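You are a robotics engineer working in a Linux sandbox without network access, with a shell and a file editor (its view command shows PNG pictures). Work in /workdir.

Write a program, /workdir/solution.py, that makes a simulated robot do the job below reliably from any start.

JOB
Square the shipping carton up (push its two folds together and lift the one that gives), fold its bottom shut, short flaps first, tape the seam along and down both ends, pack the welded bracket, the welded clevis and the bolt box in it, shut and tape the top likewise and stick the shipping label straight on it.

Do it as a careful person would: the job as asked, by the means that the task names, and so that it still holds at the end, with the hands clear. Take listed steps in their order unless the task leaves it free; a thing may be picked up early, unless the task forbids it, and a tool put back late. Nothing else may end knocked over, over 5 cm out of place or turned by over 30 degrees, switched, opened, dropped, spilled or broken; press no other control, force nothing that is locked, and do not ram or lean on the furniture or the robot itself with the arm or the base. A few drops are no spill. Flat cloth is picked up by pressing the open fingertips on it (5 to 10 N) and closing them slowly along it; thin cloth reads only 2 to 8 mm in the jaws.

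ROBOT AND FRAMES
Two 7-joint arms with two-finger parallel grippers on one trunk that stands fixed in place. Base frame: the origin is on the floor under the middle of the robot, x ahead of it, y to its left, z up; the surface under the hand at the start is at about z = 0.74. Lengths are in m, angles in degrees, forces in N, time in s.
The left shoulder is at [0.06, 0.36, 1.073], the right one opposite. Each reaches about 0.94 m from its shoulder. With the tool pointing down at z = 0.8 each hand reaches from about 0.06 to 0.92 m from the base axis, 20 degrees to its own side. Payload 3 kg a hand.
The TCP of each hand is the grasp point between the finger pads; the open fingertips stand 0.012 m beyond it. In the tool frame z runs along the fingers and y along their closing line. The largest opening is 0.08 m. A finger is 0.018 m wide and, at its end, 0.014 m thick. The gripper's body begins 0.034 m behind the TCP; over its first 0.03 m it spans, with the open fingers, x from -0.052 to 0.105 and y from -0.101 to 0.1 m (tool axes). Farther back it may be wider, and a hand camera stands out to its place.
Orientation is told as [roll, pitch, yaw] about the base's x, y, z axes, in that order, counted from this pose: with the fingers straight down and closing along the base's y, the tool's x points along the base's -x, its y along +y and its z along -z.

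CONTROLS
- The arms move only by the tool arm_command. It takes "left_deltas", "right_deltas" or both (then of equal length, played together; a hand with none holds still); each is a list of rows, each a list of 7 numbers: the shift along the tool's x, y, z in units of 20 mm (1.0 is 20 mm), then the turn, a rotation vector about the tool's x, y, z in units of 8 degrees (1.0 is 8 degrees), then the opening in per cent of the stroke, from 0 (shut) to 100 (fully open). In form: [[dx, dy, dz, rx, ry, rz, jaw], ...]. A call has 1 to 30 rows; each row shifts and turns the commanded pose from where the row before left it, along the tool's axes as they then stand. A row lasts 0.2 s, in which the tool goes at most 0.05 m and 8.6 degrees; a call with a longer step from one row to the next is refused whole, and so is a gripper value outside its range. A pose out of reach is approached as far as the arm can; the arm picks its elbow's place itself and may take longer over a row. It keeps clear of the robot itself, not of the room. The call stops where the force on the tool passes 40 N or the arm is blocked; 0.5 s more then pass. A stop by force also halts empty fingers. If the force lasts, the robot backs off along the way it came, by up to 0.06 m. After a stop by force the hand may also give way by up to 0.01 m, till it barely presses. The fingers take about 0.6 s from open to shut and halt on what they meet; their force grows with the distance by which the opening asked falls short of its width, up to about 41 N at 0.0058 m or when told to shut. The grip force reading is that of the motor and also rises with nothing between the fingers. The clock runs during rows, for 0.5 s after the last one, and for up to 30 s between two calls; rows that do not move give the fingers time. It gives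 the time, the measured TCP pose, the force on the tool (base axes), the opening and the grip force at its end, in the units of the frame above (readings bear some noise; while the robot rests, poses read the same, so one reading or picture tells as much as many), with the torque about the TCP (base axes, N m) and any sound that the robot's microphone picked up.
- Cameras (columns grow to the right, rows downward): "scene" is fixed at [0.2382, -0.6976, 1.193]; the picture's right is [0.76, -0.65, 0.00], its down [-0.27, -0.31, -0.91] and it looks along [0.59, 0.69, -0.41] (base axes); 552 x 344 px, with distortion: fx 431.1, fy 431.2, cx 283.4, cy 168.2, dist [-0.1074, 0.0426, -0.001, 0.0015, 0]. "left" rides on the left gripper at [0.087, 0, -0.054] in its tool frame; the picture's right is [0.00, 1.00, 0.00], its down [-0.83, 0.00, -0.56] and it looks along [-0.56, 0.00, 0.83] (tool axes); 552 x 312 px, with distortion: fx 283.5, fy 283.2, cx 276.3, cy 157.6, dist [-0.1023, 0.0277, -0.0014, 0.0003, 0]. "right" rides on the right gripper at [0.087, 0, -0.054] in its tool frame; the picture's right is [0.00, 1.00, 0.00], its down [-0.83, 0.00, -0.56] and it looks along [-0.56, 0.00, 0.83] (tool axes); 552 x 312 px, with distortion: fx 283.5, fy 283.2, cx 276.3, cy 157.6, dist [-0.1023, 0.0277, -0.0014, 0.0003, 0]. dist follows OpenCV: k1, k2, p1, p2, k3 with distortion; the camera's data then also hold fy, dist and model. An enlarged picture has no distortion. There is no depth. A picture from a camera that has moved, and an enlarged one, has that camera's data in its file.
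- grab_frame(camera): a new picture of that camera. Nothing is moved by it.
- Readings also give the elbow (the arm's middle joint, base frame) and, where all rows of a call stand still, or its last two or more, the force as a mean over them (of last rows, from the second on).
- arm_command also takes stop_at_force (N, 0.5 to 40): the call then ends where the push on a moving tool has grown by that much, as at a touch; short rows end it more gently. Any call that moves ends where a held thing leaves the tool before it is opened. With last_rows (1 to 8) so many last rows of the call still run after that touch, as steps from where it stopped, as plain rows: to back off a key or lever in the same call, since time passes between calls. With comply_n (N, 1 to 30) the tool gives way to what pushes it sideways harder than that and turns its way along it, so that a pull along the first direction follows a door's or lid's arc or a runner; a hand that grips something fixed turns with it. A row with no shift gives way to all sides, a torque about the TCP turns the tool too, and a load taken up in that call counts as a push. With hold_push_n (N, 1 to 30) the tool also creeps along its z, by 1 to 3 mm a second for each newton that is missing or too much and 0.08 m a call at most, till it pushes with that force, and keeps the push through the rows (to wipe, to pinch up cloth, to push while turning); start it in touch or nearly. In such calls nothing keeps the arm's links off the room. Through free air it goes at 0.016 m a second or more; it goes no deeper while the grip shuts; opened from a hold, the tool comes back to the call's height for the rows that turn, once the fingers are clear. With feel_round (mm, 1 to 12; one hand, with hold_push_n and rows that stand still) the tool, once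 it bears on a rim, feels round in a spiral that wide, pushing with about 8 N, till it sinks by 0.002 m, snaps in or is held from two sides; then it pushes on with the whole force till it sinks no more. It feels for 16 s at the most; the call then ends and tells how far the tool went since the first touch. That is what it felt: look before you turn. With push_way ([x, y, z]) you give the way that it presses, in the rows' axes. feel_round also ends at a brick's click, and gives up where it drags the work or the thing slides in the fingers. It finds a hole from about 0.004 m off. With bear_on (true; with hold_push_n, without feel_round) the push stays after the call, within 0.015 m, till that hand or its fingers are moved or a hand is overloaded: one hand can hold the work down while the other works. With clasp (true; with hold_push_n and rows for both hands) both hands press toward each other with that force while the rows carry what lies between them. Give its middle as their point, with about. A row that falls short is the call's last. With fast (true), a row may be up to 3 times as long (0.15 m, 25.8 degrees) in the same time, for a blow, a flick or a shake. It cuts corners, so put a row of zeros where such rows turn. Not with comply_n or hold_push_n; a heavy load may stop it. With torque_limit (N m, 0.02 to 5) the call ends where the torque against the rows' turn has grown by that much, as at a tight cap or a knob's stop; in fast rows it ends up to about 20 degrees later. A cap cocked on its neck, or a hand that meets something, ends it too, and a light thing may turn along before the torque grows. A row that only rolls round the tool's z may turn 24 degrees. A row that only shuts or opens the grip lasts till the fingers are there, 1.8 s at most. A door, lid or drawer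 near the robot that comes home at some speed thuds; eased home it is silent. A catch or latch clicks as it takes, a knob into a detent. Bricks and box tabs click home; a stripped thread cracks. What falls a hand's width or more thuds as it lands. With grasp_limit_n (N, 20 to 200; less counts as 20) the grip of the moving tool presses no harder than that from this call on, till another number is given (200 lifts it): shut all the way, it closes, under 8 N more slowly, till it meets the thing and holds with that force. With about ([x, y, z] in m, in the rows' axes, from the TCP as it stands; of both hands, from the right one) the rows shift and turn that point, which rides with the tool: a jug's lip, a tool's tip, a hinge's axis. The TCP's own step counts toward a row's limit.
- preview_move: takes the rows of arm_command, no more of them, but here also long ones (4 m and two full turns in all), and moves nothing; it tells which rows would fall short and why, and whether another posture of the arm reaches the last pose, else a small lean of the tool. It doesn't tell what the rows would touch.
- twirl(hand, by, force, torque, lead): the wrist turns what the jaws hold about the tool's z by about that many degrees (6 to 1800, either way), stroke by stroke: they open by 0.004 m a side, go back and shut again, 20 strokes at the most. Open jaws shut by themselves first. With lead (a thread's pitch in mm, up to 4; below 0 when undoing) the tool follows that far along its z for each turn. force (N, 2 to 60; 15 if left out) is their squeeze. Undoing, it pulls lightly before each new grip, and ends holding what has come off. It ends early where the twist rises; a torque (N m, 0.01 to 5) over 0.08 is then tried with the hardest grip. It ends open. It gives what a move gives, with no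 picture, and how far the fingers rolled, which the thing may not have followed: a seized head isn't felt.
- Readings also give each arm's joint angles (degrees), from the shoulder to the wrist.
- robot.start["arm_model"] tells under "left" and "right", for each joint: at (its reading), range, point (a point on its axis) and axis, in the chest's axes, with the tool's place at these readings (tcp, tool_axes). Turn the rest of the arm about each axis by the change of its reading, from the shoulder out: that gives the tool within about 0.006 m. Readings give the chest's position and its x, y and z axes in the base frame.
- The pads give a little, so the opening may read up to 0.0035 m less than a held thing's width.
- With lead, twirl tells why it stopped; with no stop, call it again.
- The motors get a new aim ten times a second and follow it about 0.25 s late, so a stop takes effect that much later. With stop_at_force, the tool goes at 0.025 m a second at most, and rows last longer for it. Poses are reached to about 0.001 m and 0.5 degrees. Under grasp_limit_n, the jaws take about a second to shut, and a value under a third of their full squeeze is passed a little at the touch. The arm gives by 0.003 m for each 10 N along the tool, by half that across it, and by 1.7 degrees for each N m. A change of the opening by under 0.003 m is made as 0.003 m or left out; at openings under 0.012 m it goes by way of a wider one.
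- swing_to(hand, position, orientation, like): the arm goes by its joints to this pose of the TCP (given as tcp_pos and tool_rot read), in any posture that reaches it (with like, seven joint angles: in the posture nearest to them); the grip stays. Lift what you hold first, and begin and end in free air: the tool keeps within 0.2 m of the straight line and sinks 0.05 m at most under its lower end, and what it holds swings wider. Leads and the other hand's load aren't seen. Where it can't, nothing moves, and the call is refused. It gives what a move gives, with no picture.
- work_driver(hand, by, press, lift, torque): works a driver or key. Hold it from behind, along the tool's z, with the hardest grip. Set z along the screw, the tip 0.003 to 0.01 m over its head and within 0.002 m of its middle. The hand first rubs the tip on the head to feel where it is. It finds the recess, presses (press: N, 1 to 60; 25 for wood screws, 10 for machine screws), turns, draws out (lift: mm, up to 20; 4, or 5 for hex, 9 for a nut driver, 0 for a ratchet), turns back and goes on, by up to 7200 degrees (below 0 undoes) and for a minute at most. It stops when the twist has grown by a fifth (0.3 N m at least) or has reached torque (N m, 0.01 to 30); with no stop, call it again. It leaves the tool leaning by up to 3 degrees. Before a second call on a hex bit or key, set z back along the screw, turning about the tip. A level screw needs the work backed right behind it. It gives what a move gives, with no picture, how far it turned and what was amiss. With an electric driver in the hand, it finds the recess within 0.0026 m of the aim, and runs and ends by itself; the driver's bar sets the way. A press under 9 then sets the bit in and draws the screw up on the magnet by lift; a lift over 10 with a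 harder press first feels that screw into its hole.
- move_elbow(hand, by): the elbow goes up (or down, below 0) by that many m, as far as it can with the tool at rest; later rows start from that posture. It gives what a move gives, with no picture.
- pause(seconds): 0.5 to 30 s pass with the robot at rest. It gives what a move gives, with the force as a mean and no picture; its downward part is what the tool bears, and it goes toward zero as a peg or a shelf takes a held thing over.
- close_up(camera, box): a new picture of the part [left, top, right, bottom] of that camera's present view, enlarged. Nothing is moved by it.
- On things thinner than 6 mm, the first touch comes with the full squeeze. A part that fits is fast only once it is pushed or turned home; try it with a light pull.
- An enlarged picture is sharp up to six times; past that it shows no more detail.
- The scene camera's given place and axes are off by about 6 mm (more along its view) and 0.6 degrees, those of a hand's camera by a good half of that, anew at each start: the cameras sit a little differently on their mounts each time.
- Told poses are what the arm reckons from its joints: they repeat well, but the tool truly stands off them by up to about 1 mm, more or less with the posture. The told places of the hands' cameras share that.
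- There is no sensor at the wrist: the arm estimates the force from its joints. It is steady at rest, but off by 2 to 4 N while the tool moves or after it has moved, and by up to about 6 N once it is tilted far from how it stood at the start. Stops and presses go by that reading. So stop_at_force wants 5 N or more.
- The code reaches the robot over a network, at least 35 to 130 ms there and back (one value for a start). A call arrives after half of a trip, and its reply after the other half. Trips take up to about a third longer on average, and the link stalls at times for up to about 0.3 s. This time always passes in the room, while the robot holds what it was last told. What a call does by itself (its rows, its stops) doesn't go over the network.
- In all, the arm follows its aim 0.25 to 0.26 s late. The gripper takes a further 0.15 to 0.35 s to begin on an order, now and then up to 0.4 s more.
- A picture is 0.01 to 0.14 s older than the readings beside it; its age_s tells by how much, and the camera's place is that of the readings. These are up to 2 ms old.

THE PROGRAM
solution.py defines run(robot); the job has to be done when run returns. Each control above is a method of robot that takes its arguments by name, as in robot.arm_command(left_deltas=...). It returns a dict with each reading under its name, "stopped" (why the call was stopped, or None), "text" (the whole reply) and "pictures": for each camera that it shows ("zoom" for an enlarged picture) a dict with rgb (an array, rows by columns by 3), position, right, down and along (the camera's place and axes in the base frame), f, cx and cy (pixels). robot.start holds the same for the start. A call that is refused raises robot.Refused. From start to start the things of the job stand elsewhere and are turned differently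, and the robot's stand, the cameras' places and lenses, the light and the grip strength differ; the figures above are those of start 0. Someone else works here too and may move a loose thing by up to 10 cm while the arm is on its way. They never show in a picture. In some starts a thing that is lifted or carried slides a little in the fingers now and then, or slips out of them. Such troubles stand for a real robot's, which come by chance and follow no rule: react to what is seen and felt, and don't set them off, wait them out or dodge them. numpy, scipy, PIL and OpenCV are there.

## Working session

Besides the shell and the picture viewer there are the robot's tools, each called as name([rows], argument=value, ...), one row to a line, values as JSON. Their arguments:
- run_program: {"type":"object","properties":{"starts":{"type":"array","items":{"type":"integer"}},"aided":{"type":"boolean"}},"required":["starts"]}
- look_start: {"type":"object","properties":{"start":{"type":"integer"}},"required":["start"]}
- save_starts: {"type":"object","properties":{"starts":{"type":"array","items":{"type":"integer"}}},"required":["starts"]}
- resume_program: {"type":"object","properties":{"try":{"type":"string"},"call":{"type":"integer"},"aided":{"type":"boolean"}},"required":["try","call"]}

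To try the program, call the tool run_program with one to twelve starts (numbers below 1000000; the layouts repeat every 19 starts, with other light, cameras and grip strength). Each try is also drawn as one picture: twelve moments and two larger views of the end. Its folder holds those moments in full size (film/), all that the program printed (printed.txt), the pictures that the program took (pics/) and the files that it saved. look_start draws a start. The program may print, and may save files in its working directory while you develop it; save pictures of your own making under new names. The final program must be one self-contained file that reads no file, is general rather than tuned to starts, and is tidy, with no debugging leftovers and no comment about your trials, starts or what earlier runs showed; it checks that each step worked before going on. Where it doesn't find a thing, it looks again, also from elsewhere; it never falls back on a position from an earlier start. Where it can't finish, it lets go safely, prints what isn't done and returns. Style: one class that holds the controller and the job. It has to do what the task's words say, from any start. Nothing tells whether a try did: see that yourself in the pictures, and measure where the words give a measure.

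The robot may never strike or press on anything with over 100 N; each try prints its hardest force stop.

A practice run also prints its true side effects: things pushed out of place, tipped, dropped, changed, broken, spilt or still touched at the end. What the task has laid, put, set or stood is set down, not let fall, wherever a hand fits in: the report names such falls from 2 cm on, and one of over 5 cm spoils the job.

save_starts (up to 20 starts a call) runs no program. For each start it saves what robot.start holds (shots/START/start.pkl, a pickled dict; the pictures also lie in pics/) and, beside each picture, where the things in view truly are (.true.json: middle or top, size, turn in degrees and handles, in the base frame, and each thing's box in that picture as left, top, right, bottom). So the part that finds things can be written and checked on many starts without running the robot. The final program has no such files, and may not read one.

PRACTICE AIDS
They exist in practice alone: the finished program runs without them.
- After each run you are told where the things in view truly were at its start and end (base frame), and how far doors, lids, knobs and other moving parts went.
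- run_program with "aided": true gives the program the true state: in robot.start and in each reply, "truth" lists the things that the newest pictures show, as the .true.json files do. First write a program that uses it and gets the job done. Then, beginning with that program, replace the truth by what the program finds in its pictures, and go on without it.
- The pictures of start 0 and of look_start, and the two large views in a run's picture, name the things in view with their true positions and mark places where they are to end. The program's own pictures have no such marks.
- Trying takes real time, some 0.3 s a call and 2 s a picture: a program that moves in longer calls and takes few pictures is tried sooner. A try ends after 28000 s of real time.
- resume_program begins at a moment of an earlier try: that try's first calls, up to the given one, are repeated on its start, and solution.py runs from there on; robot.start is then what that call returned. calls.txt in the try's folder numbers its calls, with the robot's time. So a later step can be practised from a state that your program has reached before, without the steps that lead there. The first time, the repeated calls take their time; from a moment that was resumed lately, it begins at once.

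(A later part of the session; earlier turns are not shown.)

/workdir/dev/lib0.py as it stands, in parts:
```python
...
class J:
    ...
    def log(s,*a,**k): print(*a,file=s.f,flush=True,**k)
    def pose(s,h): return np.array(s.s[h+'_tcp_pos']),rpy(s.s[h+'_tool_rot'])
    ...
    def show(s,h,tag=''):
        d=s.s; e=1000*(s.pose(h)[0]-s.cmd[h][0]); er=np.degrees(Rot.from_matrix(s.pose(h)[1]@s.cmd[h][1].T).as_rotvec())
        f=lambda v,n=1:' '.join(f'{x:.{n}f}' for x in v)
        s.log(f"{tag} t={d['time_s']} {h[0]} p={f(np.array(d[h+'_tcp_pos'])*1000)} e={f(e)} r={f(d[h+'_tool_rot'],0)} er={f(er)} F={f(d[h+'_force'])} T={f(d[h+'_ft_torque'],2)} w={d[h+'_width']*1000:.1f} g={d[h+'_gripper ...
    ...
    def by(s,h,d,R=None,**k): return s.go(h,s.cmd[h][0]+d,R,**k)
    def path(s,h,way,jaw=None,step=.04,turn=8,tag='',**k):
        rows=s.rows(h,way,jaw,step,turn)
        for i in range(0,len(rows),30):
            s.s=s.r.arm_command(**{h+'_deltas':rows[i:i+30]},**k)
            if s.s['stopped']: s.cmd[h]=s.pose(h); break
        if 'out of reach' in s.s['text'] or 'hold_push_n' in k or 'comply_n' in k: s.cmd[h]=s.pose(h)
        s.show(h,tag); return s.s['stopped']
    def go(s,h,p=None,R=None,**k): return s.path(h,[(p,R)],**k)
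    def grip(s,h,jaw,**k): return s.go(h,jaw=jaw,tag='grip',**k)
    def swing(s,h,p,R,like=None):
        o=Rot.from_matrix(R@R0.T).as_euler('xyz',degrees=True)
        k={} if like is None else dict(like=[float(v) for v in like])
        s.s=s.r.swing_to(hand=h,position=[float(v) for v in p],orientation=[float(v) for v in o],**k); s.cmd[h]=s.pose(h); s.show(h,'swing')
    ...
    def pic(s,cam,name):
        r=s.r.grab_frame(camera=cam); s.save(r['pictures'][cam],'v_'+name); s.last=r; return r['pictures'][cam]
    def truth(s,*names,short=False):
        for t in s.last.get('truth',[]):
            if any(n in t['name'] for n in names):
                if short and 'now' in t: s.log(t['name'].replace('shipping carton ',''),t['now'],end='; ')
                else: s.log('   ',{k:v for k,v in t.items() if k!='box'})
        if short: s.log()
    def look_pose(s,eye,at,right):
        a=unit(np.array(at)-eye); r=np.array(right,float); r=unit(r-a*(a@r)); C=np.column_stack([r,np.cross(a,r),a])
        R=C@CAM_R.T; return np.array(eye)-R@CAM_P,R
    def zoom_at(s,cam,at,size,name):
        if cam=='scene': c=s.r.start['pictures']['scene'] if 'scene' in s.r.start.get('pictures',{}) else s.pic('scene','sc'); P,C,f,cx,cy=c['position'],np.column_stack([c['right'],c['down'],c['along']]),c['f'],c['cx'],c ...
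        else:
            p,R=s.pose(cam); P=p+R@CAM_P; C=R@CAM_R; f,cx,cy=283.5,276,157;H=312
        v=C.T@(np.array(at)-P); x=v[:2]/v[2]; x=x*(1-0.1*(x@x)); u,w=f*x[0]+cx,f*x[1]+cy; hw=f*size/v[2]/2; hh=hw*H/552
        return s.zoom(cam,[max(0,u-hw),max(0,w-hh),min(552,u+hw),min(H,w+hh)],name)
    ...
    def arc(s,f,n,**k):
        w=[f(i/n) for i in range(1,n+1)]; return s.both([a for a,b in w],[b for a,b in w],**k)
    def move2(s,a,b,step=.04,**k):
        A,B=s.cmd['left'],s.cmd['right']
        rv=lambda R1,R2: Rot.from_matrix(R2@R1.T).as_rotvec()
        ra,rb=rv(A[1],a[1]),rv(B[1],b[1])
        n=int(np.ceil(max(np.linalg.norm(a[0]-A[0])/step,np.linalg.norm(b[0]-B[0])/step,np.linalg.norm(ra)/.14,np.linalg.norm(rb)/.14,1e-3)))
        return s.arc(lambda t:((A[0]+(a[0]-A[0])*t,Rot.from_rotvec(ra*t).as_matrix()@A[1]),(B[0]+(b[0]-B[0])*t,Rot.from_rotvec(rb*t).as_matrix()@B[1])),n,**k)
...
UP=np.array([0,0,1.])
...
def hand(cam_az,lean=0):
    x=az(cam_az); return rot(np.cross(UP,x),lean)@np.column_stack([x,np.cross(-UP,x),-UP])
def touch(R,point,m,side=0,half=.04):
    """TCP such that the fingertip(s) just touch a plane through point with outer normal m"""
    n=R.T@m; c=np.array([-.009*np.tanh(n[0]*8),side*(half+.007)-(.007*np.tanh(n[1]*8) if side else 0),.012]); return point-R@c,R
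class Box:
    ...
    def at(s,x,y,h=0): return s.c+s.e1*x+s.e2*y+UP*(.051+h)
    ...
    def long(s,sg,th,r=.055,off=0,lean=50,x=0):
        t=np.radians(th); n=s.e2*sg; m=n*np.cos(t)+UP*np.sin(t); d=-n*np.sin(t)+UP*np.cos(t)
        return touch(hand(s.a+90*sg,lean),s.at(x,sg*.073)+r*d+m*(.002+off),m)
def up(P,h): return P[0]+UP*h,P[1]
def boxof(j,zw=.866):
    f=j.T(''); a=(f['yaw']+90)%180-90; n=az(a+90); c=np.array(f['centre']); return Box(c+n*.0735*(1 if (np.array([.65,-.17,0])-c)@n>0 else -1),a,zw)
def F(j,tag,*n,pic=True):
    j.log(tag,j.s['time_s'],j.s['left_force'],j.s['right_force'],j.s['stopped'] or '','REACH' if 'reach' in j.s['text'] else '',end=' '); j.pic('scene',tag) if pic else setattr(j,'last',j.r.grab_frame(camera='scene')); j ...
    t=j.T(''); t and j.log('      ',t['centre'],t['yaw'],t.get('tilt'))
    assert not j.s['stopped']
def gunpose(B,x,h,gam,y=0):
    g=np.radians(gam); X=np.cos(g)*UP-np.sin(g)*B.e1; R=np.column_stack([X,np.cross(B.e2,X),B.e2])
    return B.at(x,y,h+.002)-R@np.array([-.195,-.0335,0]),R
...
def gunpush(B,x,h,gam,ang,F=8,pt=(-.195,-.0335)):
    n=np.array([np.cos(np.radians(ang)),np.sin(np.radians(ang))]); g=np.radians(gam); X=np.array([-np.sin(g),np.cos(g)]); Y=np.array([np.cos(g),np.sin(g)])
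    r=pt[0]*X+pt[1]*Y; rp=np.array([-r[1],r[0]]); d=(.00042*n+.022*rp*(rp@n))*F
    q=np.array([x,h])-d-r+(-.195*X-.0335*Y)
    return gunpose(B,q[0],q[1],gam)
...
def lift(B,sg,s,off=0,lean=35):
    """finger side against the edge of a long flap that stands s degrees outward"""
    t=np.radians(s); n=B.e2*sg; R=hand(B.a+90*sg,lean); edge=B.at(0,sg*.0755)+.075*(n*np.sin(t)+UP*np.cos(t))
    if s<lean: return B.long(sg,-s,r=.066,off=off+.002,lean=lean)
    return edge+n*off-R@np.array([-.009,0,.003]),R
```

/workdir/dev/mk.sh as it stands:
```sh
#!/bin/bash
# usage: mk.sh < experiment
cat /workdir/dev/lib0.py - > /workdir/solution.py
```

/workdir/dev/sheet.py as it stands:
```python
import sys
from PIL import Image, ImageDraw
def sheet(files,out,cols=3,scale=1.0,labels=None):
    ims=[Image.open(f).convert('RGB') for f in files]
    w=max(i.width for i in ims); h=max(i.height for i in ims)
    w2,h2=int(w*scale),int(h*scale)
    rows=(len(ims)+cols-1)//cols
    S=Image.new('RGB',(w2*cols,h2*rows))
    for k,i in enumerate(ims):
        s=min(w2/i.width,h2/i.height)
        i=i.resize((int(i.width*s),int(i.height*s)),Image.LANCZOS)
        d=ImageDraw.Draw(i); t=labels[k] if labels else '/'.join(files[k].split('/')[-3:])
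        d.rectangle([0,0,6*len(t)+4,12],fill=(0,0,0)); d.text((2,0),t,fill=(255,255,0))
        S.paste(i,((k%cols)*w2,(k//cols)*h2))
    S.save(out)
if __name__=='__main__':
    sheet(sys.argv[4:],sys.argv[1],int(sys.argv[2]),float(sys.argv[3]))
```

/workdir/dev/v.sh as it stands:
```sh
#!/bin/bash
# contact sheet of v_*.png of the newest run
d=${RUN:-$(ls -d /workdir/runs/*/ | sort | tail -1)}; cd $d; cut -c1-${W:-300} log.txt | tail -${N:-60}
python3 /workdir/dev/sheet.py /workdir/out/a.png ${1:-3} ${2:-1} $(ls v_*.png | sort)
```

View /workdir/out/a.png

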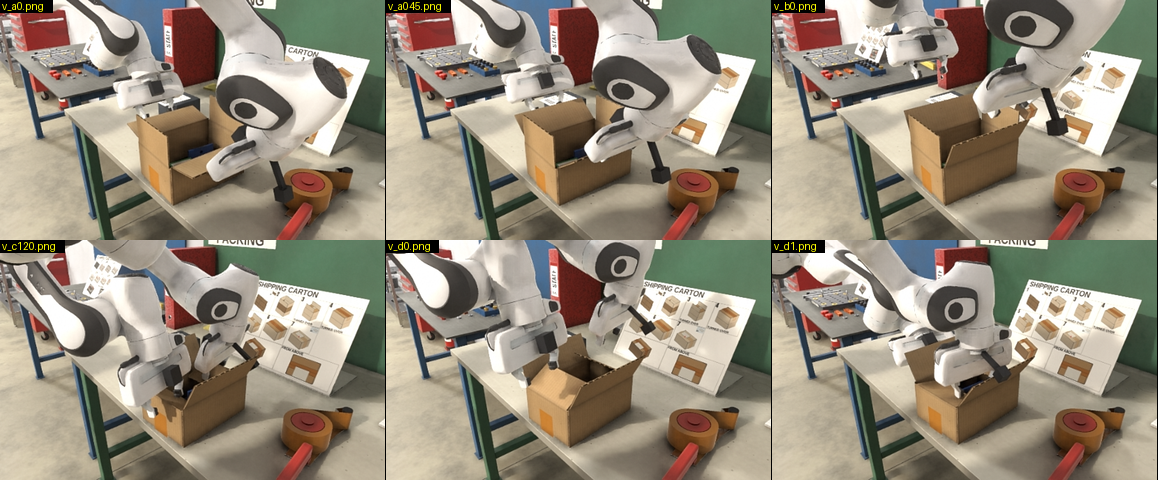

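```bash
cd /workdir
cat >> dev/lib0.py <<'E'
def short1(B,sg,th,off=0):
    t=np.radians(th); n=B.e1*sg; m=n*np.cos(t)+UP*np.sin(t); d=-n*np.sin(t)+UP*np.cos(t); r=np.interp(th,[0,50,90],[.066,.05,.05])
    return touch(hand(B.a+180),B.at(sg*.109,0,-.004)+r*d+m*(.002+off),m)
E
dev/mk.sh <<'E'
def run(robot):
    j=J(robot); show=j.show; j.show=lambda h,*a:(show(h,*a) if j.s['stopped'] or 'reach' in j.s['text'] or 'short' in j.s['text'] else 0)
    B=Box([.6513,-.1847],-4,.792); j.jaw={'left':80,'right':80}
    j.swing('right',[.55,-.25,1.05],hand(180),like=[-20,15,30,120,-10,50,10]); show('right','sw')
    for sg in(-1,1):
        j.go('right',*up(short1(B,sg,0,.012),.04)); j.go('right',*short1(B,sg,0,.012),step=.02); j.go('right',*short1(B,sg,0,.002)); th0=0
        for th in(25,60,120):
            j.path('right',[short1(B,sg,t) for t in np.linspace(th0,th,9)[1:]]); th0=th; F(j,'a%d%03d'%(sg+1,th),'top flap',pic=th>100)
        j.path('right',[short1(B,sg,t,.004) for t in np.linspace(120,55,6)[1:]]); j.go('right',np.r_[j.cmd['right'][0][:2],.96])
    S=lambda s,**k:(lift(B,1,s,**k),lift(B,-1,s,**k))
    j.move2(*[up(P,.12) for P in S(78,off=.012)]); j.move2(*S(78,off=.012),step=.02); F(j,'b0','top flap',pic=False)
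    j.arc(lambda t:S(82-82*t),20); F(j,'b1','top flap',pic=False)
    j.arc(lambda t:S(35*t,off=.008*t),6); j.move2(*[up(P,.08) for P in S(35,off=.008)]); F(j,'d0','top flap')
    j.jaw={'left':100,'right':100}; B=boxof(j,.792); j.log(B.c,B.a)
    R=hand(B.a-90); P=lambda t,sg=1,**k:B.long(sg,t,lean=55,r=np.interp(t,[0,50,90],[.066,.048,.048]),**k)
    j.move2(up(P(-35,off=.03),.1),(B.at(0,-.04,.13),R)); j.move2(P(-35,off=.01),(B.at(0,-.04,.06),R),step=.02)
    j.go('right',B.at(0,-.04,-.008),step=.008); F(j,'d1','top flap'); th0=-35
    for th in(0,28):
        j.path('left',[P(t) for t in np.linspace(th0,th,7)[1:]]); th0=th; F(j,'e%03d'%(th+50),'top flap',pic=th>0)
    j.by('right',[0,0,.12],step=.02); F(j,'f0','top flap',pic=False)
    j.path('left',[P(t) for t in np.linspace(28,88,10)[1:]]); F(j,'f1','top flap')
    j.go('right',*up(P(-35,-1,off=.03),.1)); j.go('right',*P(-35,-1,off=.01),step=.02); th0=-35
    for th in(0,45,92):
        j.path('right',[P(t,-1) for t in np.linspace(th0,th,9)[1:]]); th0=th; F(j,'g%03d'%th,'top flap',pic=th>50)
    j.move2(P(95),P(95,-1)); F(j,'g100','top flap',pic=False)
    j.arc(lambda t:(up(P(92-55*t),.01*t),up(P(92-55*t,-1),.01*t)),8); j.move2(up(P(37),.1),up(P(37,-1),.1)); F(j,'h','top flap')
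E
```

```text
(no output)
```

resume_program(try="039_start0", call=363, aided=true)

```text
start 0: the program crashed; ended at 516 s after 10 calls; force stops 1, the hardest at 52 N; side effects: dp carton right top is still touched; bolt box was let fall 2 cm into its place; picture: runs/041_start0/film.png
truly, at the start (base frame, m): shipping carton middle [0.73, -0.075, 0.742], turned -90.0 degrees; welded bracket middle [0.712, 0.127, 0.759], turned -101.0 degrees; shipping carton inside top [0.685, -0.075, 0.818], turned -90.0 degrees; welded clevis middle [0.706, 0.284, 0.759], turned 32.0 degrees; bolt box middle [0.587, 0.106, 0.756], turned 147.0 degrees; shipping label middle [0.82, 0.14, 0.815], turned -90.0 degrees; shipping carton back bottom flap middle [0.641, -0.225, 0.751], turned to 0.0 degrees (shut 90.0, open 0.0); shipping carton right bottom flap middle [0.645, -0.26, 0.744], turned to -0.0 degrees (shut 90.0, open 0.0); shipping carton back wall middle [0.73, -0.225, 0.751], turned to 178.0 degrees (shut 90.0, open 0.0); shipping carton right wall middle [0.73, -0.26, 0.744], turned to 2.0 degrees (shut 90.0, open 0.0); shipping carton front bottom flap middle [0.641, -0.075, 0.742], turned to 0.0 degrees (shut 90.0, open 0.0); shipping carton left bottom flap middle [0.645, -0.04, 0.748], turned to 0.0 degrees (shut 90.0, open 0.0); shipping carton back top flap middle [0.819, -0.225, 0.751], turned to 0.0 degrees (shut 90.0, open 0.0); shipping carton right top flap middle [0.815, -0.26, 0.744], turned to -0.0 degrees (shut 90.0, open 0.0); label feeder middle [0.846, 0.14, 0.777], turned -90.0 degrees; shipping carton left wall middle [0.73, -0.04, 0.748], turned to 2.0 degrees (shut 90.0, open 0.0)
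truly, at the end (base frame, m): shipping carton middle [0.702, -0.262, 0.792], turned 176.0 degrees; welded bracket middle [0.763, -0.152, 0.766], turned 170.0 degrees; bolt box middle [0.68, -0.182, 0.762], turned -5.0 degrees; shipping label middle [0.82, 0.14, 0.815], turned -90.0 degrees; shipping carton right top flap middle [0.598, -0.179, 0.877], turned to 3.2 degrees (shut 90.0, open 0.0); shipping carton right wall middle [0.596, -0.178, 0.792], turned to 90.2 degrees (shut 90.0, open 0.0); shipping carton front top flap middle [0.699, -0.3, 0.851], turned to -78.1 degrees (shut 90.0, open 0.0); shipping carton back wall middle [0.713, -0.109, 0.792], turned to 89.8 degrees (shut 90.0, open 0.0); shipping carton back top flap middle [0.715, -0.072, 0.851], turned to -78.1 degrees (shut 90.0, open 0.0); shipping carton left top flap middle [0.819, -0.193, 0.877], turned to 0.0 degrees (shut 90.0, open 0.0); shipping carton left wall middle [0.819, -0.193, 0.792], turned to 90.2 degrees (shut 90.0, open 0.0); red tape gun middle [0.744, -0.454, 0.769], turned 10.0 degrees; label feeder middle [0.846, 0.14, 0.777], turned -90.0 degrees
truly, parts that move: shipping carton back bottom flap turns from 90 (shut) to 0 (open) degrees: 0 at the start, 0 to 90 on the way, 90 at the end; shipping carton right bottom flap turns from 90 (shut) to 0 (open) degrees: -0 at the start, -0 to 89.7 on the way, 89.7 at the end; shipping carton back wall turns from 90 (shut) to 0 (open) degrees: 178 at the start, 89.8 to 178 on the way, 89.8 at the end; shipping carton right wall turns from 90 (shut) to 0 (open) degrees: 2 at the start, 2 to 90.2 on the way, 90.2 at the end; shipping carton front bottom flap turns from 90 (shut) to 0 (open) degrees: 0 at the start, 0 to 90 on the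 way, 90 at the end; shipping carton left bottom flap turns from 90 (shut) to 0 (open) degrees: 0 at the start, 0 to 89.7 on the way, 89.7 at the end; shipping carton back top flap turns from 90 (shut) to 0 (open) degrees: 0 at the start, -78.4 to 0 on the way, -78.1 at the end; shipping carton right top flap turns from 90 (shut) to 0 (open) degrees: -0 at the start, -0 to 10 on the way, 3.2 at the end
Traceback (most recent call last):
  File "solution.py", line 180, in run
    j.path('right',[short1(B,sg,t) for t in np.linspace(th0,th,9)[1:]]); th0=th; F(j,'a%d%03d'%(sg+1,th),'top flap',pic=th>100)
                                                                                 ~^^^^^^^^^^^^^^^^^^^^^^^^^^^^^^^^^^^^^^^^^^^^^
  File "solution.py", line 138, in F
    assert not j.s['stopped']
           ^^^^^^^^^^^^^^^^^^
AssertionError
```

```bash
cd /workdir; N=70 W=250 dev/v.sh 3 0.7 | sed 's/ top flap//g'; tail -2 runs/041_start0/calls.txt
```

```text
sw t=506.8 r p=550.1 -250.3 1049.8 e=0.0 0.0 0.0 r=0 0 0 er=0.0 0.0 0.0 F=-0.4 0.4 -0.9 T=0.18 -0.06 0.08 w=54.2 g=0.1 q=2 -6 11 129 2 57 12
a0025 512.0 [-0.7, 1.4, 0.1] [-3.8, -0.4, 1.6]   right 10.0; front -78.3; back -78.2; left 0.0; 
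       [0.664, -0.262, 0.792] 176.0 90
a0060 514.4 [-0.7, 1.1, -0.1] [-3.7, -0.9, 4.7]   right 4.5; front -78.1; back -78.1; left 0.0; 
       [0.691, -0.263, 0.792] 176.0 90
 t=515.8 r p=586.1 -179.1 880.3 e=0.0 0.0 0.0 r=0 -1 -4 er=0.0 0.0 0.0 F=-3.3 0.0 4.5 T=0.04 0.10 0.14 w=64.5 g=0.0 q=6 18 13 126 -7 36 28 stops so far: 1, the hardest at 52 N stopped in row 4 (right hand): the force on the tool passed its limit at 5
a0120 515.8 [-0.3, 1.0, -0.9] [-3.3, 0.0, 4.5] stopped in row 4 (right hand): the force on the tool passed its limit at 52 N (the readings are from after the stop); the commanded pose is now the measured one  right 3.2; front -78.1;
       [0.702, -0.263, 0.792] 176.0 90
372 515.8 s arm_command
373 515.8 s grab_frame
```

View /workdir/out/a.png

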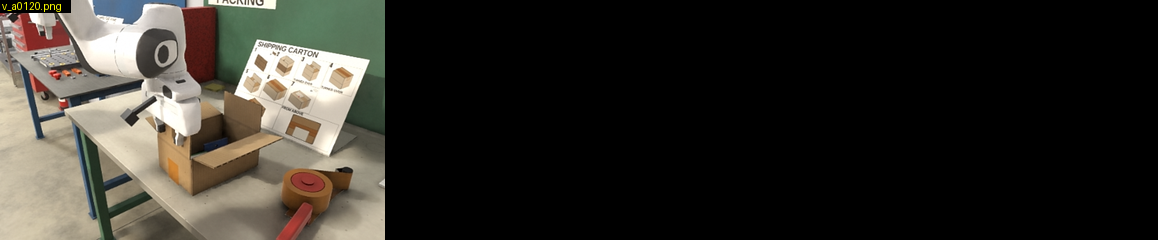

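```bash
cd /workdir
python3 - <<'E'
s=open('/workdir/solution.py').read()
s=s.replace("""    for sg in(-1,1):
        j.go('right',*up(short1""","""    H=touch(hand(B.a+90,45),B.at(0,.072,.002),UP); j.go('left',*up(H,.1)); j.go('left',*up(H,.01),step=.02); j.go('left',*up(H,-.005),step=.004); F(j,'a','top flap'); j.jaw['right']=60
    for sg in(-1,1):
        j.go('right',*up(short1""")
s=s.replace("B.at(sg*.109,0,-.004)+r*d","B.at(sg*.109,-.025,-.004)+r*d").replace("    S=lambda s,**k:(lift(B,1,s,**k)","    j.by('left',[0,0,.08]); j.jaw['right']=80\n    S=lambda s,**k:(lift(B,1,s,**k)")
open('/workdir/solution.py','w').write(s)
E
sed -i 's/B.at(sg\*.109,0,-.004)+r\*d/B.at(sg*.109,-.025,-.004)+r*d/' dev/lib0.py
```

```text
(no output)
```

resume_program(try="039_start0", call=363, aided=true)

```text
start 0: the program crashed; ended at 524 s after 14 calls; force stops 1, the hardest at 55 N; side effects: dp carton back is still touched; dp carton back top is still touched; dp carton right top is still touched; bolt box was let fall 2 cm into its place; picture: runs/042_start0/film.png
truly, at the start (base frame, m): shipping carton middle [0.73, -0.075, 0.742], turned -90.0 degrees; welded bracket middle [0.712, 0.127, 0.759], turned -101.0 degrees; shipping carton inside top [0.685, -0.075, 0.818], turned -90.0 degrees; welded clevis middle [0.706, 0.284, 0.759], turned 32.0 degrees; bolt box middle [0.587, 0.106, 0.756], turned 147.0 degrees; shipping label middle [0.82, 0.14, 0.815], turned -90.0 degrees; shipping carton back bottom flap middle [0.641, -0.225, 0.751], turned to 0.0 degrees (shut 90.0, open 0.0); shipping carton right bottom flap middle [0.645, -0.26, 0.744], turned to -0.0 degrees (shut 90.0, open 0.0); shipping carton back wall middle [0.73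, -0.225, 0.751], turned to 178.0 degrees (shut 90.0, open 0.0); shipping carton right wall middle [0.73, -0.26, 0.744], turned to 2.0 degrees (shut 90.0, open 0.0); shipping carton front bottom flap middle [0.641, -0.075, 0.742], turned to 0.0 degrees (shut 90.0, open 0.0); shipping carton left bottom flap middle [0.645, -0.04, 0.748], turned to 0.0 degrees (shut 90.0, open 0.0); shipping carton back top flap middle [0.819, -0.225, 0.751], turned to 0.0 degrees (shut 90.0, open 0.0); shipping carton right top flap middle [0.815, -0.26, 0.744], turned to -0.0 degrees (shut 90.0, open 0.0); label feeder middle [0.846, 0.14, 0.777], turned -90.0 degrees; shipping carton left wall middle [0.73, -0.04, 0.748], turned to 2.0 degrees (shut 90.0, open 0.0)
truly, at the end (base frame, m): shipping carton middle [0.66, -0.256, 0.792], turned 180.0 degrees; welded bracket middle [0.715, -0.142, 0.766], turned 174.0 degrees; bolt box middle [0.633, -0.176, 0.762], turned -2.0 degrees; shipping label middle [0.82, 0.14, 0.815], turned -90.0 degrees; shipping carton right top flap middle [0.585, -0.178, 0.853], turned to 69.3 degrees (shut 90.0, open 0.0); shipping carton back top flap middle [0.662, -0.065, 0.851], turned to -78.3 degrees (shut 90.0, open 0.0); shipping carton back wall middle [0.662, -0.102, 0.792], turned to 89.8 degrees (shut 90.0, open 0.0); shipping carton right wall middle [0.549, -0.178, 0.792], turned to 90.2 degrees (shut 90.0, open 0.0); shipping carton front top flap middle [0.659, -0.293, 0.851], turned to -78.3 degrees (shut 90.0, open 0.0); shipping carton left top flap middle [0.773, -0.18, 0.877], turned to 0.0 degrees (shut 90.0, open 0.0); shipping carton left wall middle [0.773, -0.18, 0.792], turned to 90.2 degrees (shut 90.0, open 0.0); red tape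 gun middle [0.744, -0.454, 0.769], turned 10.0 degrees; label feeder middle [0.846, 0.14, 0.777], turned -90.0 degrees; leaflet middle [1.099, -0.17, 0.873], turned -90.0 degrees
truly, parts that move: shipping carton back bottom flap turns from 90 (shut) to 0 (open) degrees: 0 at the start, 0 to 90 on the way, 90 at the end; shipping carton right bottom flap turns from 90 (shut) to 0 (open) degrees: -0 at the start, -0 to 89.7 on the way, 89.7 at the end; shipping carton back wall turns from 90 (shut) to 0 (open) degrees: 178 at the start, 89.8 to 178 on the way, 89.8 at the end; shipping carton right wall turns from 90 (shut) to 0 (open) degrees: 2 at the start, 2 to 90.2 on the way, 90.2 at the end; shipping carton front bottom flap turns from 90 (shut) to 0 (open) degrees: 0 at the start, 0 to 90 on the way, 90 at the end; shipping carton left bottom flap turns from 90 (shut) to 0 (open) degrees: 0 at the start, 0 to 89.7 on the way, 89.7 at the end; shipping carton back top flap turns from 90 (shut) to 0 (open) degrees: 0 at the start, -78.4 to 0 on the way, -78.3 at the end; shipping carton right top flap turns from 90 (shut) to 0 (open) degrees: -0 at the start, -0 to 69.3 on the way, 69.3 at the end
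Traceback (most recent call last):
  File "solution.py", line 181, in run
    j.path('right',[short1(B,sg,t) for t in np.linspace(th0,th,9)[1:]]); th0=th; F(j,'a%d%03d'%(sg+1,th),'top flap',pic=th>100)
                                                                                 ~^^^^^^^^^^^^^^^^^^^^^^^^^^^^^^^^^^^^^^^^^^^^^
  File "solution.py", line 138, in F
    assert not j.s['stopped']
           ^^^^^^^^^^^^^^^^^^
AssertionError
```

```bash
cd /workdir; N=70 W=250 dev/v.sh 3 0.7 | sed 's/ top flap//g'; tail -2 runs/042_start0/calls.txt
```

```text
sw t=506.8 r p=550.1 -250.3 1049.8 e=0.0 0.0 0.0 r=0 0 0 er=0.0 0.0 0.0 F=-0.4 0.4 -0.9 T=0.18 -0.06 0.08 w=54.2 g=0.1 q=2 -6 11 129 2 57 12
a 514.2 [-4.8, 0.9, 2.6] [-0.3, 0.3, 0.4]   back -78.3; right 0.0; left 0.0; 
       [0.646, -0.261, 0.792] 176.0 90
a0025 519.7 [-3.9, -0.3, 3.0] [-3.9, -1.2, 3.1]   back -78.3; right 26.1; left 0.0; front -78.3; 
       [0.646, -0.261, 0.792] 176.0 90
a0060 522.0 [-4.4, -0.3, 3.1] [-2.2, -0.9, 5.1]   right 59.5; back -78.3; front -78.3; left 0.0; 
       [0.646, -0.261, 0.792] 176.0 90
 t=523.9 r p=588.7 -203.6 871.5 e=0.0 0.0 0.0 r=0 -1 -2 er=0.0 0.0 0.0 F=-1.0 0.9 5.6 T=0.20 -0.06 0.19 w=48.4 g=0.1 q=4 18 12 128 -7 34 24 stops so far: 1, the hardest at 55 N stopped in row 6 (right hand): the force on the tool passed its limit at 
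a0120 523.9 [-3.7, 0.9, 2.4] [-1.0, 0.9, 5.6] stopped in row 6 (right hand): the force on the tool passed its limit at 55 N (the readings are from after the stop); the commanded pose is now the measured one  right 69.3; back -78.3; 
       [0.66, -0.256, 0.792] 180.0 90
376 523.9 s arm_command
377 523.9 s grab_frame
```

View /workdir/out/a.png

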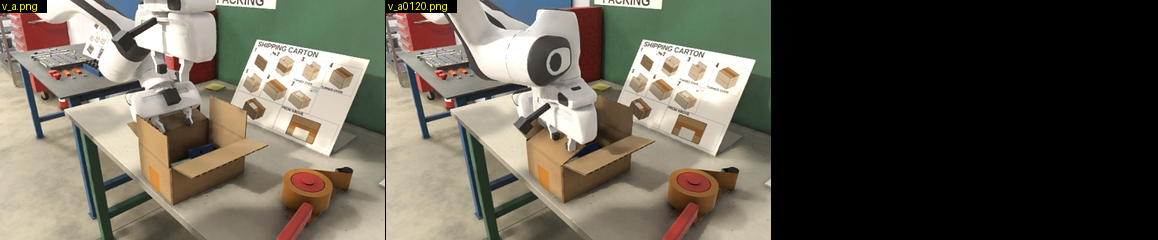

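```bash
cd /workdir; python3 - <<'E'
s=open('/workdir/solution.py').read()
s=s.replace("j.go('left',*up(H,.1));","j.go('left',*up(H,.1),jaw=5);").replace("up(H,-.005)","up(H,-.009)").replace("j.by('left',[0,0,.08]); j.jaw['right']=80","j.by('left',[0,0,.08]); j.jaw={'left':80,'right':80}")
open('/workdir/solution.py','w').write(s)
E
```

```text
(no output)
```

resume_program(try="039_start0", call=363, aided=true)

```text
start 0: the program ran to its end; ended at 586 s after 61 calls; force stops 0; side effects: bolt box was let fall 2 cm into its place; picture: runs/043_start0/film.png
truly, at the start (base frame, m): shipping carton middle [0.73, -0.075, 0.742], turned -90.0 degrees; welded bracket middle [0.712, 0.127, 0.759], turned -101.0 degrees; shipping carton inside top [0.685, -0.075, 0.818], turned -90.0 degrees; welded clevis middle [0.706, 0.284, 0.759], turned 32.0 degrees; bolt box middle [0.587, 0.106, 0.756], turned 147.0 degrees; shipping label middle [0.82, 0.14, 0.815], turned -90.0 degrees; shipping carton back bottom flap middle [0.641, -0.225, 0.751], turned to 0.0 degrees (shut 90.0, open 0.0); shipping carton right bottom flap middle [0.645, -0.26, 0.744], turned to -0.0 degrees (shut 90.0, open 0.0); shipping carton back wall middle [0.73, -0.225, 0.751], turned to 178.0 degrees (shut 90.0, open 0.0); shipping carton right wall middle [0.73, -0.26, 0.744], turned to 2.0 degrees (shut 90.0, open 0.0); shipping carton front bottom flap middle [0.641, -0.075, 0.742], turned to 0.0 degrees (shut 90.0, open 0.0); shipping carton left bottom flap middle [0.645, -0.04, 0.748], turned to 0.0 degrees (shut 90.0, open 0.0); shipping carton back top flap middle [0.819, -0.225, 0.751], turned to 0.0 degrees (shut 90.0, open 0.0); shipping carton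 right top flap middle [0.815, -0.26, 0.744], turned to -0.0 degrees (shut 90.0, open 0.0); label feeder middle [0.846, 0.14, 0.777], turned -90.0 degrees; shipping carton left wall middle [0.73, -0.04, 0.748], turned to 2.0 degrees (shut 90.0, open 0.0)
truly, at the end (base frame, m): shipping carton middle [0.648, -0.25, 0.792], turned 175.0 degrees; shipping label middle [0.82, 0.14, 0.815], turned -90.0 degrees; shipping carton front top flap middle [0.649, -0.236, 0.879], turned to 21.7 degrees (shut 90.0, open 0.0); shipping carton back top flap middle [0.659, -0.114, 0.877], turned to 25.7 degrees (shut 90.0, open 0.0); shipping carton right top flap middle [0.581, -0.168, 0.844], turned to 83.1 degrees (shut 90.0, open 0.0); shipping carton back wall middle [0.661, -0.097, 0.792], turned to 89.8 degrees (shut 90.0, open 0.0); shipping carton right wall middle [0.543, -0.165, 0.792], turned to 90.2 degrees (shut 90.0, open 0.0); red tape gun middle [0.744, -0.454, 0.769], turned 10.0 degrees; label feeder middle [0.846, 0.14, 0.777], turned -90.0 degrees
truly, parts that move: shipping carton back bottom flap turns from 90 (shut) to 0 (open) degrees: 0 at the start, 0 to 90 on the way, 90 at the end; shipping carton right bottom flap turns from 90 (shut) to 0 (open) degrees: -0 at the start, -0 to 89.7 on the way, 89.7 at the end; shipping carton back wall turns from 90 (shut) to 0 (open) degrees: 178 at the start, 89.8 to 178 on the way, 89.8 at the end; shipping carton right wall turns from 90 (shut) to 0 (open) degrees: 2 at the start, 2 to 90.2 on the way, 90.2 at the end; shipping carton front bottom flap turns from 90 (shut) to 0 (open) degrees: 0 at the start, 0 to 90 on the way, 90 at the end; shipping carton left bottom flap turns from 90 (shut) to 0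 (open) degrees: 0 at the start, 0 to 89.7 on the way, 89.7 at the end; shipping carton back top flap turns from 90 (shut) to 0 (open) degrees: 0 at the start, -78.4 to 90.3 on the way, 25.7 at the end; shipping carton right top flap turns from 90 (shut) to 0 (open) degrees: -0 at the start, -0 to 116.4 on the way, 83.1 at the end
```

```bash
cd /workdir; N=70 W=250 dev/v.sh 3 0.7 | sed 's/ top flap//g'; tail -2 runs/043_start0/calls.txt
```

```text
sw t=506.8 r p=550.3 -249.9 1050.5 e=0.0 0.0 0.0 r=0 0 -0 er=0.0 0.0 0.0 F=-0.4 0.5 -0.4 T=0.18 -0.06 0.03 w=54.2 g=0.1 q=6 -6 7 129 1 58 12
a 513.6 [-4.4, 0.0, 6.0] [-0.4, 0.8, 0.4]   back -78.3; left 0.0; right 0.0; 
       [0.646, -0.261, 0.792] 176.0 90
a0025 519.0 [-4.4, -0.5, 5.8] [-4.0, 0.0, 3.3]   right 26.9; back -78.3; left 0.0; front -78.3; 
       [0.646, -0.261, 0.792] 176.0 90
a0060 521.2 [-4.0, -0.6, 5.1] [-0.8, 0.5, 5.1]   right 60.1; back -78.3; front -78.3; left 0.0; 
       [0.646, -0.261, 0.792] 176.0 90
a0120 523.4 [-4.1, -0.7, 5.1] [-0.8, -0.2, 3.9]   right 116.4; back -78.3; front -78.3; left 0.0; 
       [0.647, -0.261, 0.792] 176.0 90
a2025 532.0 [-4.7, -0.5, 4.8] [3.3, -0.9, 4.2]   back -78.3; left 24.6; right 59.6; front -78.3; 
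       [0.646, -0.26, 0.792] 176.0 90
a2060 534.3 [-4.6, -0.8, 4.4] [0.8, -0.3, 4.7]   left 58.0; back -78.3; right 59.6; front -78.3; 
       [0.646, -0.26, 0.792] 176.0 90
a2120 536.5 [-5.1, -0.6, 4.5] [-1.2, -0.3, 4.2]   left 117.4; back -78.3; front -78.3; right 59.6; 
       [0.646, -0.26, 0.792] 176.0 90
b0 545.8 [-3.7, 2.0, 0.5] [0.2, -0.7, 0.9]   back -78.3; front -78.2; left 59.7; right 59.6; 
       [0.646, -0.26, 0.792] 176.0 90
b1 550.5 [-3.5, 4.5, 0.5] [-1.0, -3.3, 1.3]   front 0.7; back 0.8; right 59.6; left 59.7; 
       [0.645, -0.261, 0.792] 176.0 90
d0 554.0 [-4.1, 0.7, 1.1] [-0.6, -0.8, 0.6]   front -27.4; back -27.2; left 59.7; right 59.6; 
       [0.645, -0.261, 0.792] 176.0 90
[ 0.6501 -0.1877  0.792 ] -4.0
d1 561.3 [-4.4, 1.7, 0.7] [-1.2, 0.2, 6.0]   back -27.3; front -27.5; left 105.2; right 105.9; 
       [0.645, -0.261, 0.792] 176.0 90
e050 563.4 [-3.8, 3.8, 1.7] [1.3, 0.8, 5.7]   back 4.3; front -27.6; left 105.2; right 106.0; 
       [0.645, -0.261, 0.792] 176.0 90
e078 565.2 [-2.0, 3.7, 4.6] [1.2, 0.8, 5.9]   back 32.1; front -27.7; left 105.2; right 106.0; 
       [0.645, -0.261, 0.792] 176.0 90
f0 567.2 [-2.5, 3.9, 4.2] [-0.3, 0.2, -0.1]   back 32.0; front -27.7; right 84.4; left 85.2; 
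       [0.645, -0.261, 0.792] 176.0 90
f1 569.7 [-4.2, 0.9, 7.6] [-0.2, 0.0, 0.3]   back 80.5; right 89.0; left 89.1; front -27.7; 
       [0.644, -0.277, 0.792] 176.0 90
g000 575.8 [-5.0, 3.8, 4.5] [1.5, -3.7, 9.0]   back 85.8; front -11.0; right 89.4; left 89.4; 
       [0.648, -0.25, 0.792] 175.0 90
g045 578.0 [-5.0, 1.8, 4.0] [-0.1, -4.6, 2.1]   front 34.7; back 86.4; right 89.4; left 89.5; 
       [0.648, -0.25, 0.792] 175.0 90
g092 580.3 [-5.1, 1.2, 4.4] [0.9, 0.7, 7.8]   front 89.1; back 86.6; right 89.6; left 89.6; 
       [0.648, -0.25, 0.792] 175.0 90
g100 581.3 [-4.8, 1.4, 6.9] [-1.3, 0.3, 13.2]   front 90.3; back 90.3; right 90.0; left 90.0; 
       [0.648, -0.25, 0.792] 175.0 90
h 586.2 [-3.3, 0.5, 1.2] [-0.9, -1.0, 0.7]   front 21.7; back 25.7; right 83.1; left 84.1; 
       [0.648, -0.25, 0.792] 175.0 90
423 586.2 s arm_command
424 586.3 s grab_frame
```

View /workdir/out/a.png

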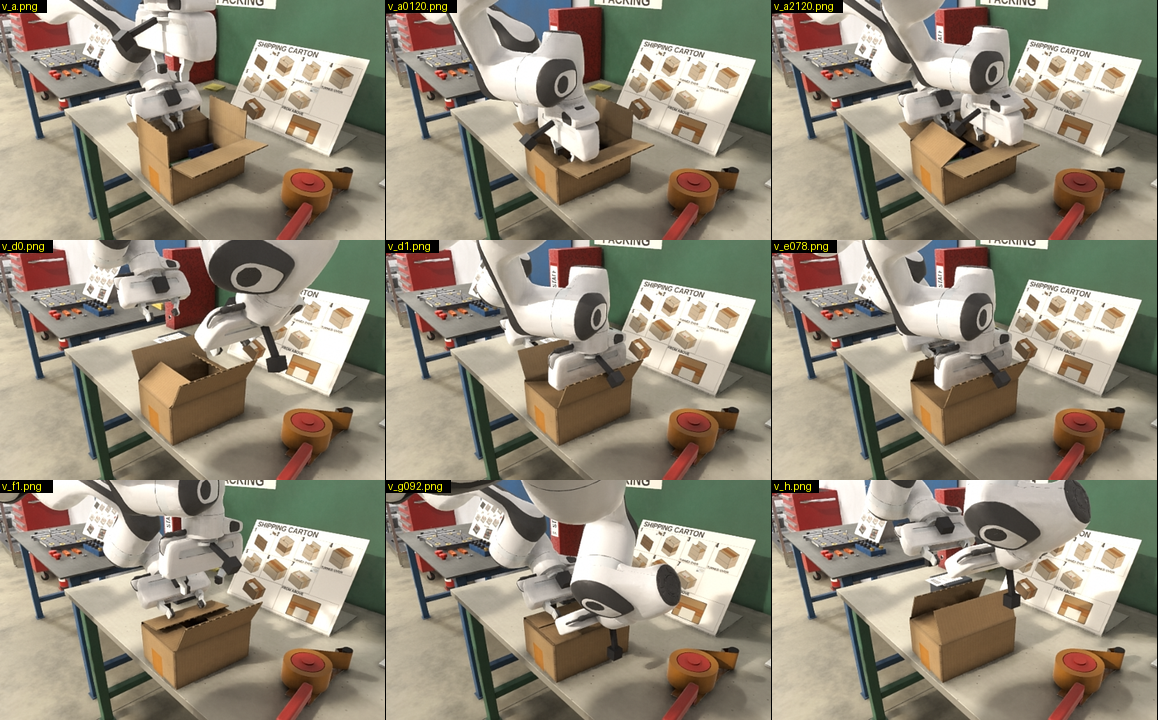

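```bash
cd /workdir
grep -n "56[5-9]\.\|570\." runs/043_start0/calls.txt
cat >> dev/lib0.py <<'E'
def catch(B,th,x=-.07,off=0):
    t=np.radians(th); n=B.e2; m=n*np.cos(t)+UP*np.sin(t); d=-n*np.sin(t)+UP*np.cos(t); R=hand(B.a+150,25)
    return touch(R,B.at(x,.075)+.055*d+m*(.002+off),m,np.sign(R[:,1]@n),0)
def across(B,x=-.075,h=0): 
    R=hand(B.a+150,25); return B.at(x,0,.002+h)-R@np.array([.009,0,.012]),R
def press(j,h,P,F,lim=.012):
    d=0; f0=j.s[h+'_force'][2]*0
    for k in range(3):
        f=j.s[h+'_force'][2]-f0
        if abs(f-F)<2: break
        d=np.clip(d+(F-f)/2400,-lim,lim); j.go(h,*up(P,-d),step=.003)
    return d
E
dev/mk.sh <<'E'
def run(robot):
    j=J(robot); show=j.show; j.show=lambda h,*a:(show(h,*a) if j.s['stopped'] or 'reach' in j.s['text'] or 'short' in j.s['text'] else 0)
    B=Box([.6503,-.1847],-4,.792); j.jaw={'left':100,'right':100}
    P=lambda t,sg=1,**k:B.long(sg,t,lean=np.interp(t,[-30,0],[35,50]),r=np.interp(t,[0,50,90],[.066,.05,.05]),**k)
    j.cmd['left']=B.long(1,28,lean=55,r=.056)
    j.go('right',*up(P(-32,-1,off=.02),.08)); j.go('right',*P(-32,-1,off=.008),step=.02)
    j.path('right',[P(t,-1) for t in np.linspace(-32,28,11)[1:]]); F(j,'a0','top flap',pic=False)
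    j.arc(lambda t:(P(28+32*t),P(28+32*t,-1)),6); F(j,'a1','top flap',pic=False)
    j.jaw['right']=60
    j.arc(lambda t:(P(60+33*t),P(60+33*t,-1)),6); F(j,'a2','top flap')
    press(j,'right',P(93,-1),10)
    j.path('left',[up(P(t),.004) for t in(80,65,50,35,18)]); j.go('left',*up(P(18,off=.01),.02),jaw=0); F(j,'a3','top flap',pic=False)
    j.go('left',*catch(B,18,off=.012)); F(j,'a4','top flap')
    j.path('left',[catch(B,t) for t in np.linspace(18,88,13)]); F(j,'a5','top flap')
    j.go('left',*across(B,h=.001),jaw=45,step=.005); press(j,'left',across(B),11); F(j,'a6','top flap')
    j.by('right',[0,-.02,.1],step=.02); F(j,'a7','top flap'); B=boxof(j,.792); B=Box(B.c+B.e2*.003,B.a,.792-.0015); j.log(B.c,B.a)
    g=np.array([.6948,-.480,.769]); j.go('right',g+[0,0,.15],hand(190),jaw=100); j.go('right',g,step=.02); j.grip('right',0); show('right','gun'); j.by('right',[0,0,.2])
    j.go('right',[.62,-.40,1.03],gunpose(B,0,0,60)[1]); j.go('right',*gunpose(B,.135,.08,5,-.1)); show('right','b')
    def go(W,tag='',**k):
        j.path('right',W,step=.008,**k); f=np.array(j.s['right_force']); p,R=j.pose('right'); r=p+R@[-.195,-.0335,0]-B.at(0,0,.002)
        j.log(tag,j.s['time_s'],'at %.1f %.1f'%(r@B.e1*1e3,r[2]*1e3),'F %.1f %.1f'%(f@B.e1,f[2]),'L',j.s['left_force'],[l[:90] for l in j.s['text'].split('\n') if 'heard' in l or 'stopped' in l or 'reach' in l],np.round(j.s['right_joint angles']))
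        assert not j.s['stopped']
    G=lambda *a,**k:gunpush(B,*a,**k)
    j.go('right',*gunpose(B,.14,.03,-5)); go([G(.135,-.07,-10,0,0)],'near'); go([G(.1235,-.07,-10,0)],'touch'); j.pic('scene','b0')
    for h in(-.05,-.025,-.002): go([G(.1235,h,-10,0)],'wall')
    go([G(.111+.0125*np.cos(np.radians(t)),.0125*np.sin(np.radians(t)),-10,t,F=6) for t in range(10,91,10)],'edge')
    for x,g in((.09,-8),(.05,-5),(.0,0)): go([G(x,.012,g,90)],'top')
    F(j,'b1','top flap'); j.by('left',[0,0,.03],step=.01); F(j,'b2','top flap',pic=False)
    j.jaw['left']=100; Q=B.long(1,90,r=.024,lean=45); j.path('left',[(j.cmd['left'][0]+B.e2*.06,None),up(Q,.03)]); j.go('left',*up(Q,-.001),step=.01); press(j,'left',Q,15); F(j,'b3','top flap',pic=False)
    for x,g in((-.05,10),(-.107,20)): go([G(x,.012,g,90)],'top')
    go([G(-.115,.013,25,90,0),G(-.127,.008,35,90,0),G(-.132,-.006,48,90,0),G(-.132,-.02,48,90,0)],'edge')
    go([G(-.118,-.02,48,90,0)],'in'); go([G(-.118,-.06,48,90,0)],'down'); j.pic('scene','c0')
    for g in(41,33): go([G(-.1135,-.035,g,180,6,pt=(-.1845,-.0085))],'cut%d'%g)
    go([G(-.16,-.05,33,180,0)],'away'); go([G(-.17,.05,10,180,0)],'away'); j.by('left',[0,0,.08]); j.go('right',*G(-.05,.08,0,180,0)); j.by('right',-B.e2*.15); F(j,'c1','top flap')
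    j.go('right',[.62,-.40,1.03],gunpose(B,0,0,60)[1]); j.go('right',[.68,-.45,1.0],hand(190))
    g=np.array([.6948,-.480,.769]); j.go('right',g+[0,0,.03]); j.go('right',g+[0,0,-.002],step=.005); j.grip('right',100); j.by('right',[0,0,.25])
    j.go('left',*j.look_pose(np.array([.62,.14,.95]),[.79,.14,.815],[0,-1,0])); j.pic('left','d0'); j.zoom_at('left',[.79,.14,.815],.16,'d1'); j.truth('label')
    j.go('left',*j.look_pose(np.array([.76,.3,.87]),[.78,.14,.815],[1,0,0])); j.zoom_at('left',[.79,.14,.815],.16,'d2')
    j.go('right',*j.look_pose(B.at(0,-.05,.25),B.at(0,0,0),B.e1)); j.pic('right','d3')
E
```

```text
406:406 565.2 s arm_command
407:407 565.3 s grab_frame
408:408 567.2 s arm_command
409:409 567.3 s grab_frame
410:410 569.7 s arm_command
411:411 569.7 s grab_frame
```

resume_program(try="043_start0", call=409, aided=true)

```text
start 0: the program ran to its end; ended at 684 s after 74 calls; force stops 0; side effects: bolt box was let fall 2 cm into its place; picture: runs/044_start0/film.png
truly, at the start (base frame, m): shipping carton middle [0.73, -0.075, 0.742], turned -90.0 degrees; welded bracket middle [0.712, 0.127, 0.759], turned -101.0 degrees; shipping carton inside top [0.685, -0.075, 0.818], turned -90.0 degrees; welded clevis middle [0.706, 0.284, 0.759], turned 32.0 degrees; bolt box middle [0.587, 0.106, 0.756], turned 147.0 degrees; shipping label middle [0.82, 0.14, 0.815], turned -90.0 degrees; shipping carton back bottom flap middle [0.641, -0.225, 0.751], turned to 0.0 degrees (shut 90.0, open 0.0); shipping carton right bottom flap middle [0.645, -0.26, 0.744], turned to -0.0 degrees (shut 90.0, open 0.0); shipping carton back wall middle [0.73, -0.225, 0.751], turned to 178.0 degrees (shut 90.0, open 0.0); shipping carton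 right wall middle [0.73, -0.26, 0.744], turned to 2.0 degrees (shut 90.0, open 0.0); shipping carton front bottom flap middle [0.641, -0.075, 0.742], turned to 0.0 degrees (shut 90.0, open 0.0); shipping carton left bottom flap middle [0.645, -0.04, 0.748], turned to 0.0 degrees (shut 90.0, open 0.0); shipping carton back top flap middle [0.819, -0.225, 0.751], turned to 0.0 degrees (shut 90.0, open 0.0); shipping carton right top flap middle [0.815, -0.26, 0.744], turned to -0.0 degrees (shut 90.0, open 0.0); label feeder middle [0.846, 0.14, 0.777], turned -90.0 degrees; shipping carton left wall middle [0.73, -0.04, 0.748], turned to 2.0 degrees (shut 90.0, open 0.0)
truly, at the end (base frame, m): shipping carton middle [0.646, -0.262, 0.792], turned 176.0 degrees; shipping label middle [0.82, 0.14, 0.815], turned -90.0 degrees; label feeder middle [0.846, 0.14, 0.777], turned -90.0 degrees; shipping carton front top flap middle [0.648, -0.224, 0.843], turned to 90.3 degrees (shut 90.0, open 0.0); shipping carton right top flap middle [0.577, -0.18, 0.839], turned to 90.0 degrees (shut 90.0, open 0.0); shipping carton left top flap middle [0.724, -0.19, 0.839], turned to 90.0 degrees (shut 90.0, open 0.0); shipping carton back top flap middle [0.654, -0.146, 0.843], turned to 90.3 degrees (shut 90.0, open 0.0); shipping carton left wall middle [0.763, -0.192, 0.792], turned to 90.1 degrees (shut 90.0, open 0.0); shipping carton right wall middle [0.539, -0.178, 0.792], turned to 90.1 degrees (shut 90.0, open 0.0); shipping carton back wall middle [0.656, -0.108, 0.792], turned to 89.9 degrees (shut 90.0, open 0.0); red tape gun middle [0.746, -0.454, 0.769], turned 10.0 degrees; sticky notes middle [1.17, 0.29, 0.745], turned -78.0 degrees; box file middle [1.14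, 0.43, 0.92], turned -90.0 degrees
truly, parts that move: shipping carton back bottom flap turns from 90 (shut) to 0 (open) degrees: 0 at the start, 0 to 90 on the way, 90 at the end; shipping carton right bottom flap turns from 90 (shut) to 0 (open) degrees: -0 at the start, -0 to 89.7 on the way, 89.7 at the end; shipping carton back wall turns from 90 (shut) to 0 (open) degrees: 178 at the start, 89.8 to 178 on the way, 89.9 at the end; shipping carton right wall turns from 90 (shut) to 0 (open) degrees: 2 at the start, 2 to 90.2 on the way, 90.1 at the end; shipping carton front bottom flap turns from 90 (shut) to 0 (open) degrees: 0 at the start, 0 to 90 on the way, 90 at the end; shipping carton left bottom flap turns from 90 (shut) to 0 (open) degrees: 0 at the start, 0 to 89.7 on the way, 89.7 at the end; shipping carton back top flap turns from 90 (shut) to 0 (open) degrees: 0 at the start, -78.4 to 90.3 on the way, 90.3 at the end; shipping carton right top flap turns from 90 (shut) to 0 (open) degrees: -0 at the start, -0 to 116.4 on the way, 90 at the end
```

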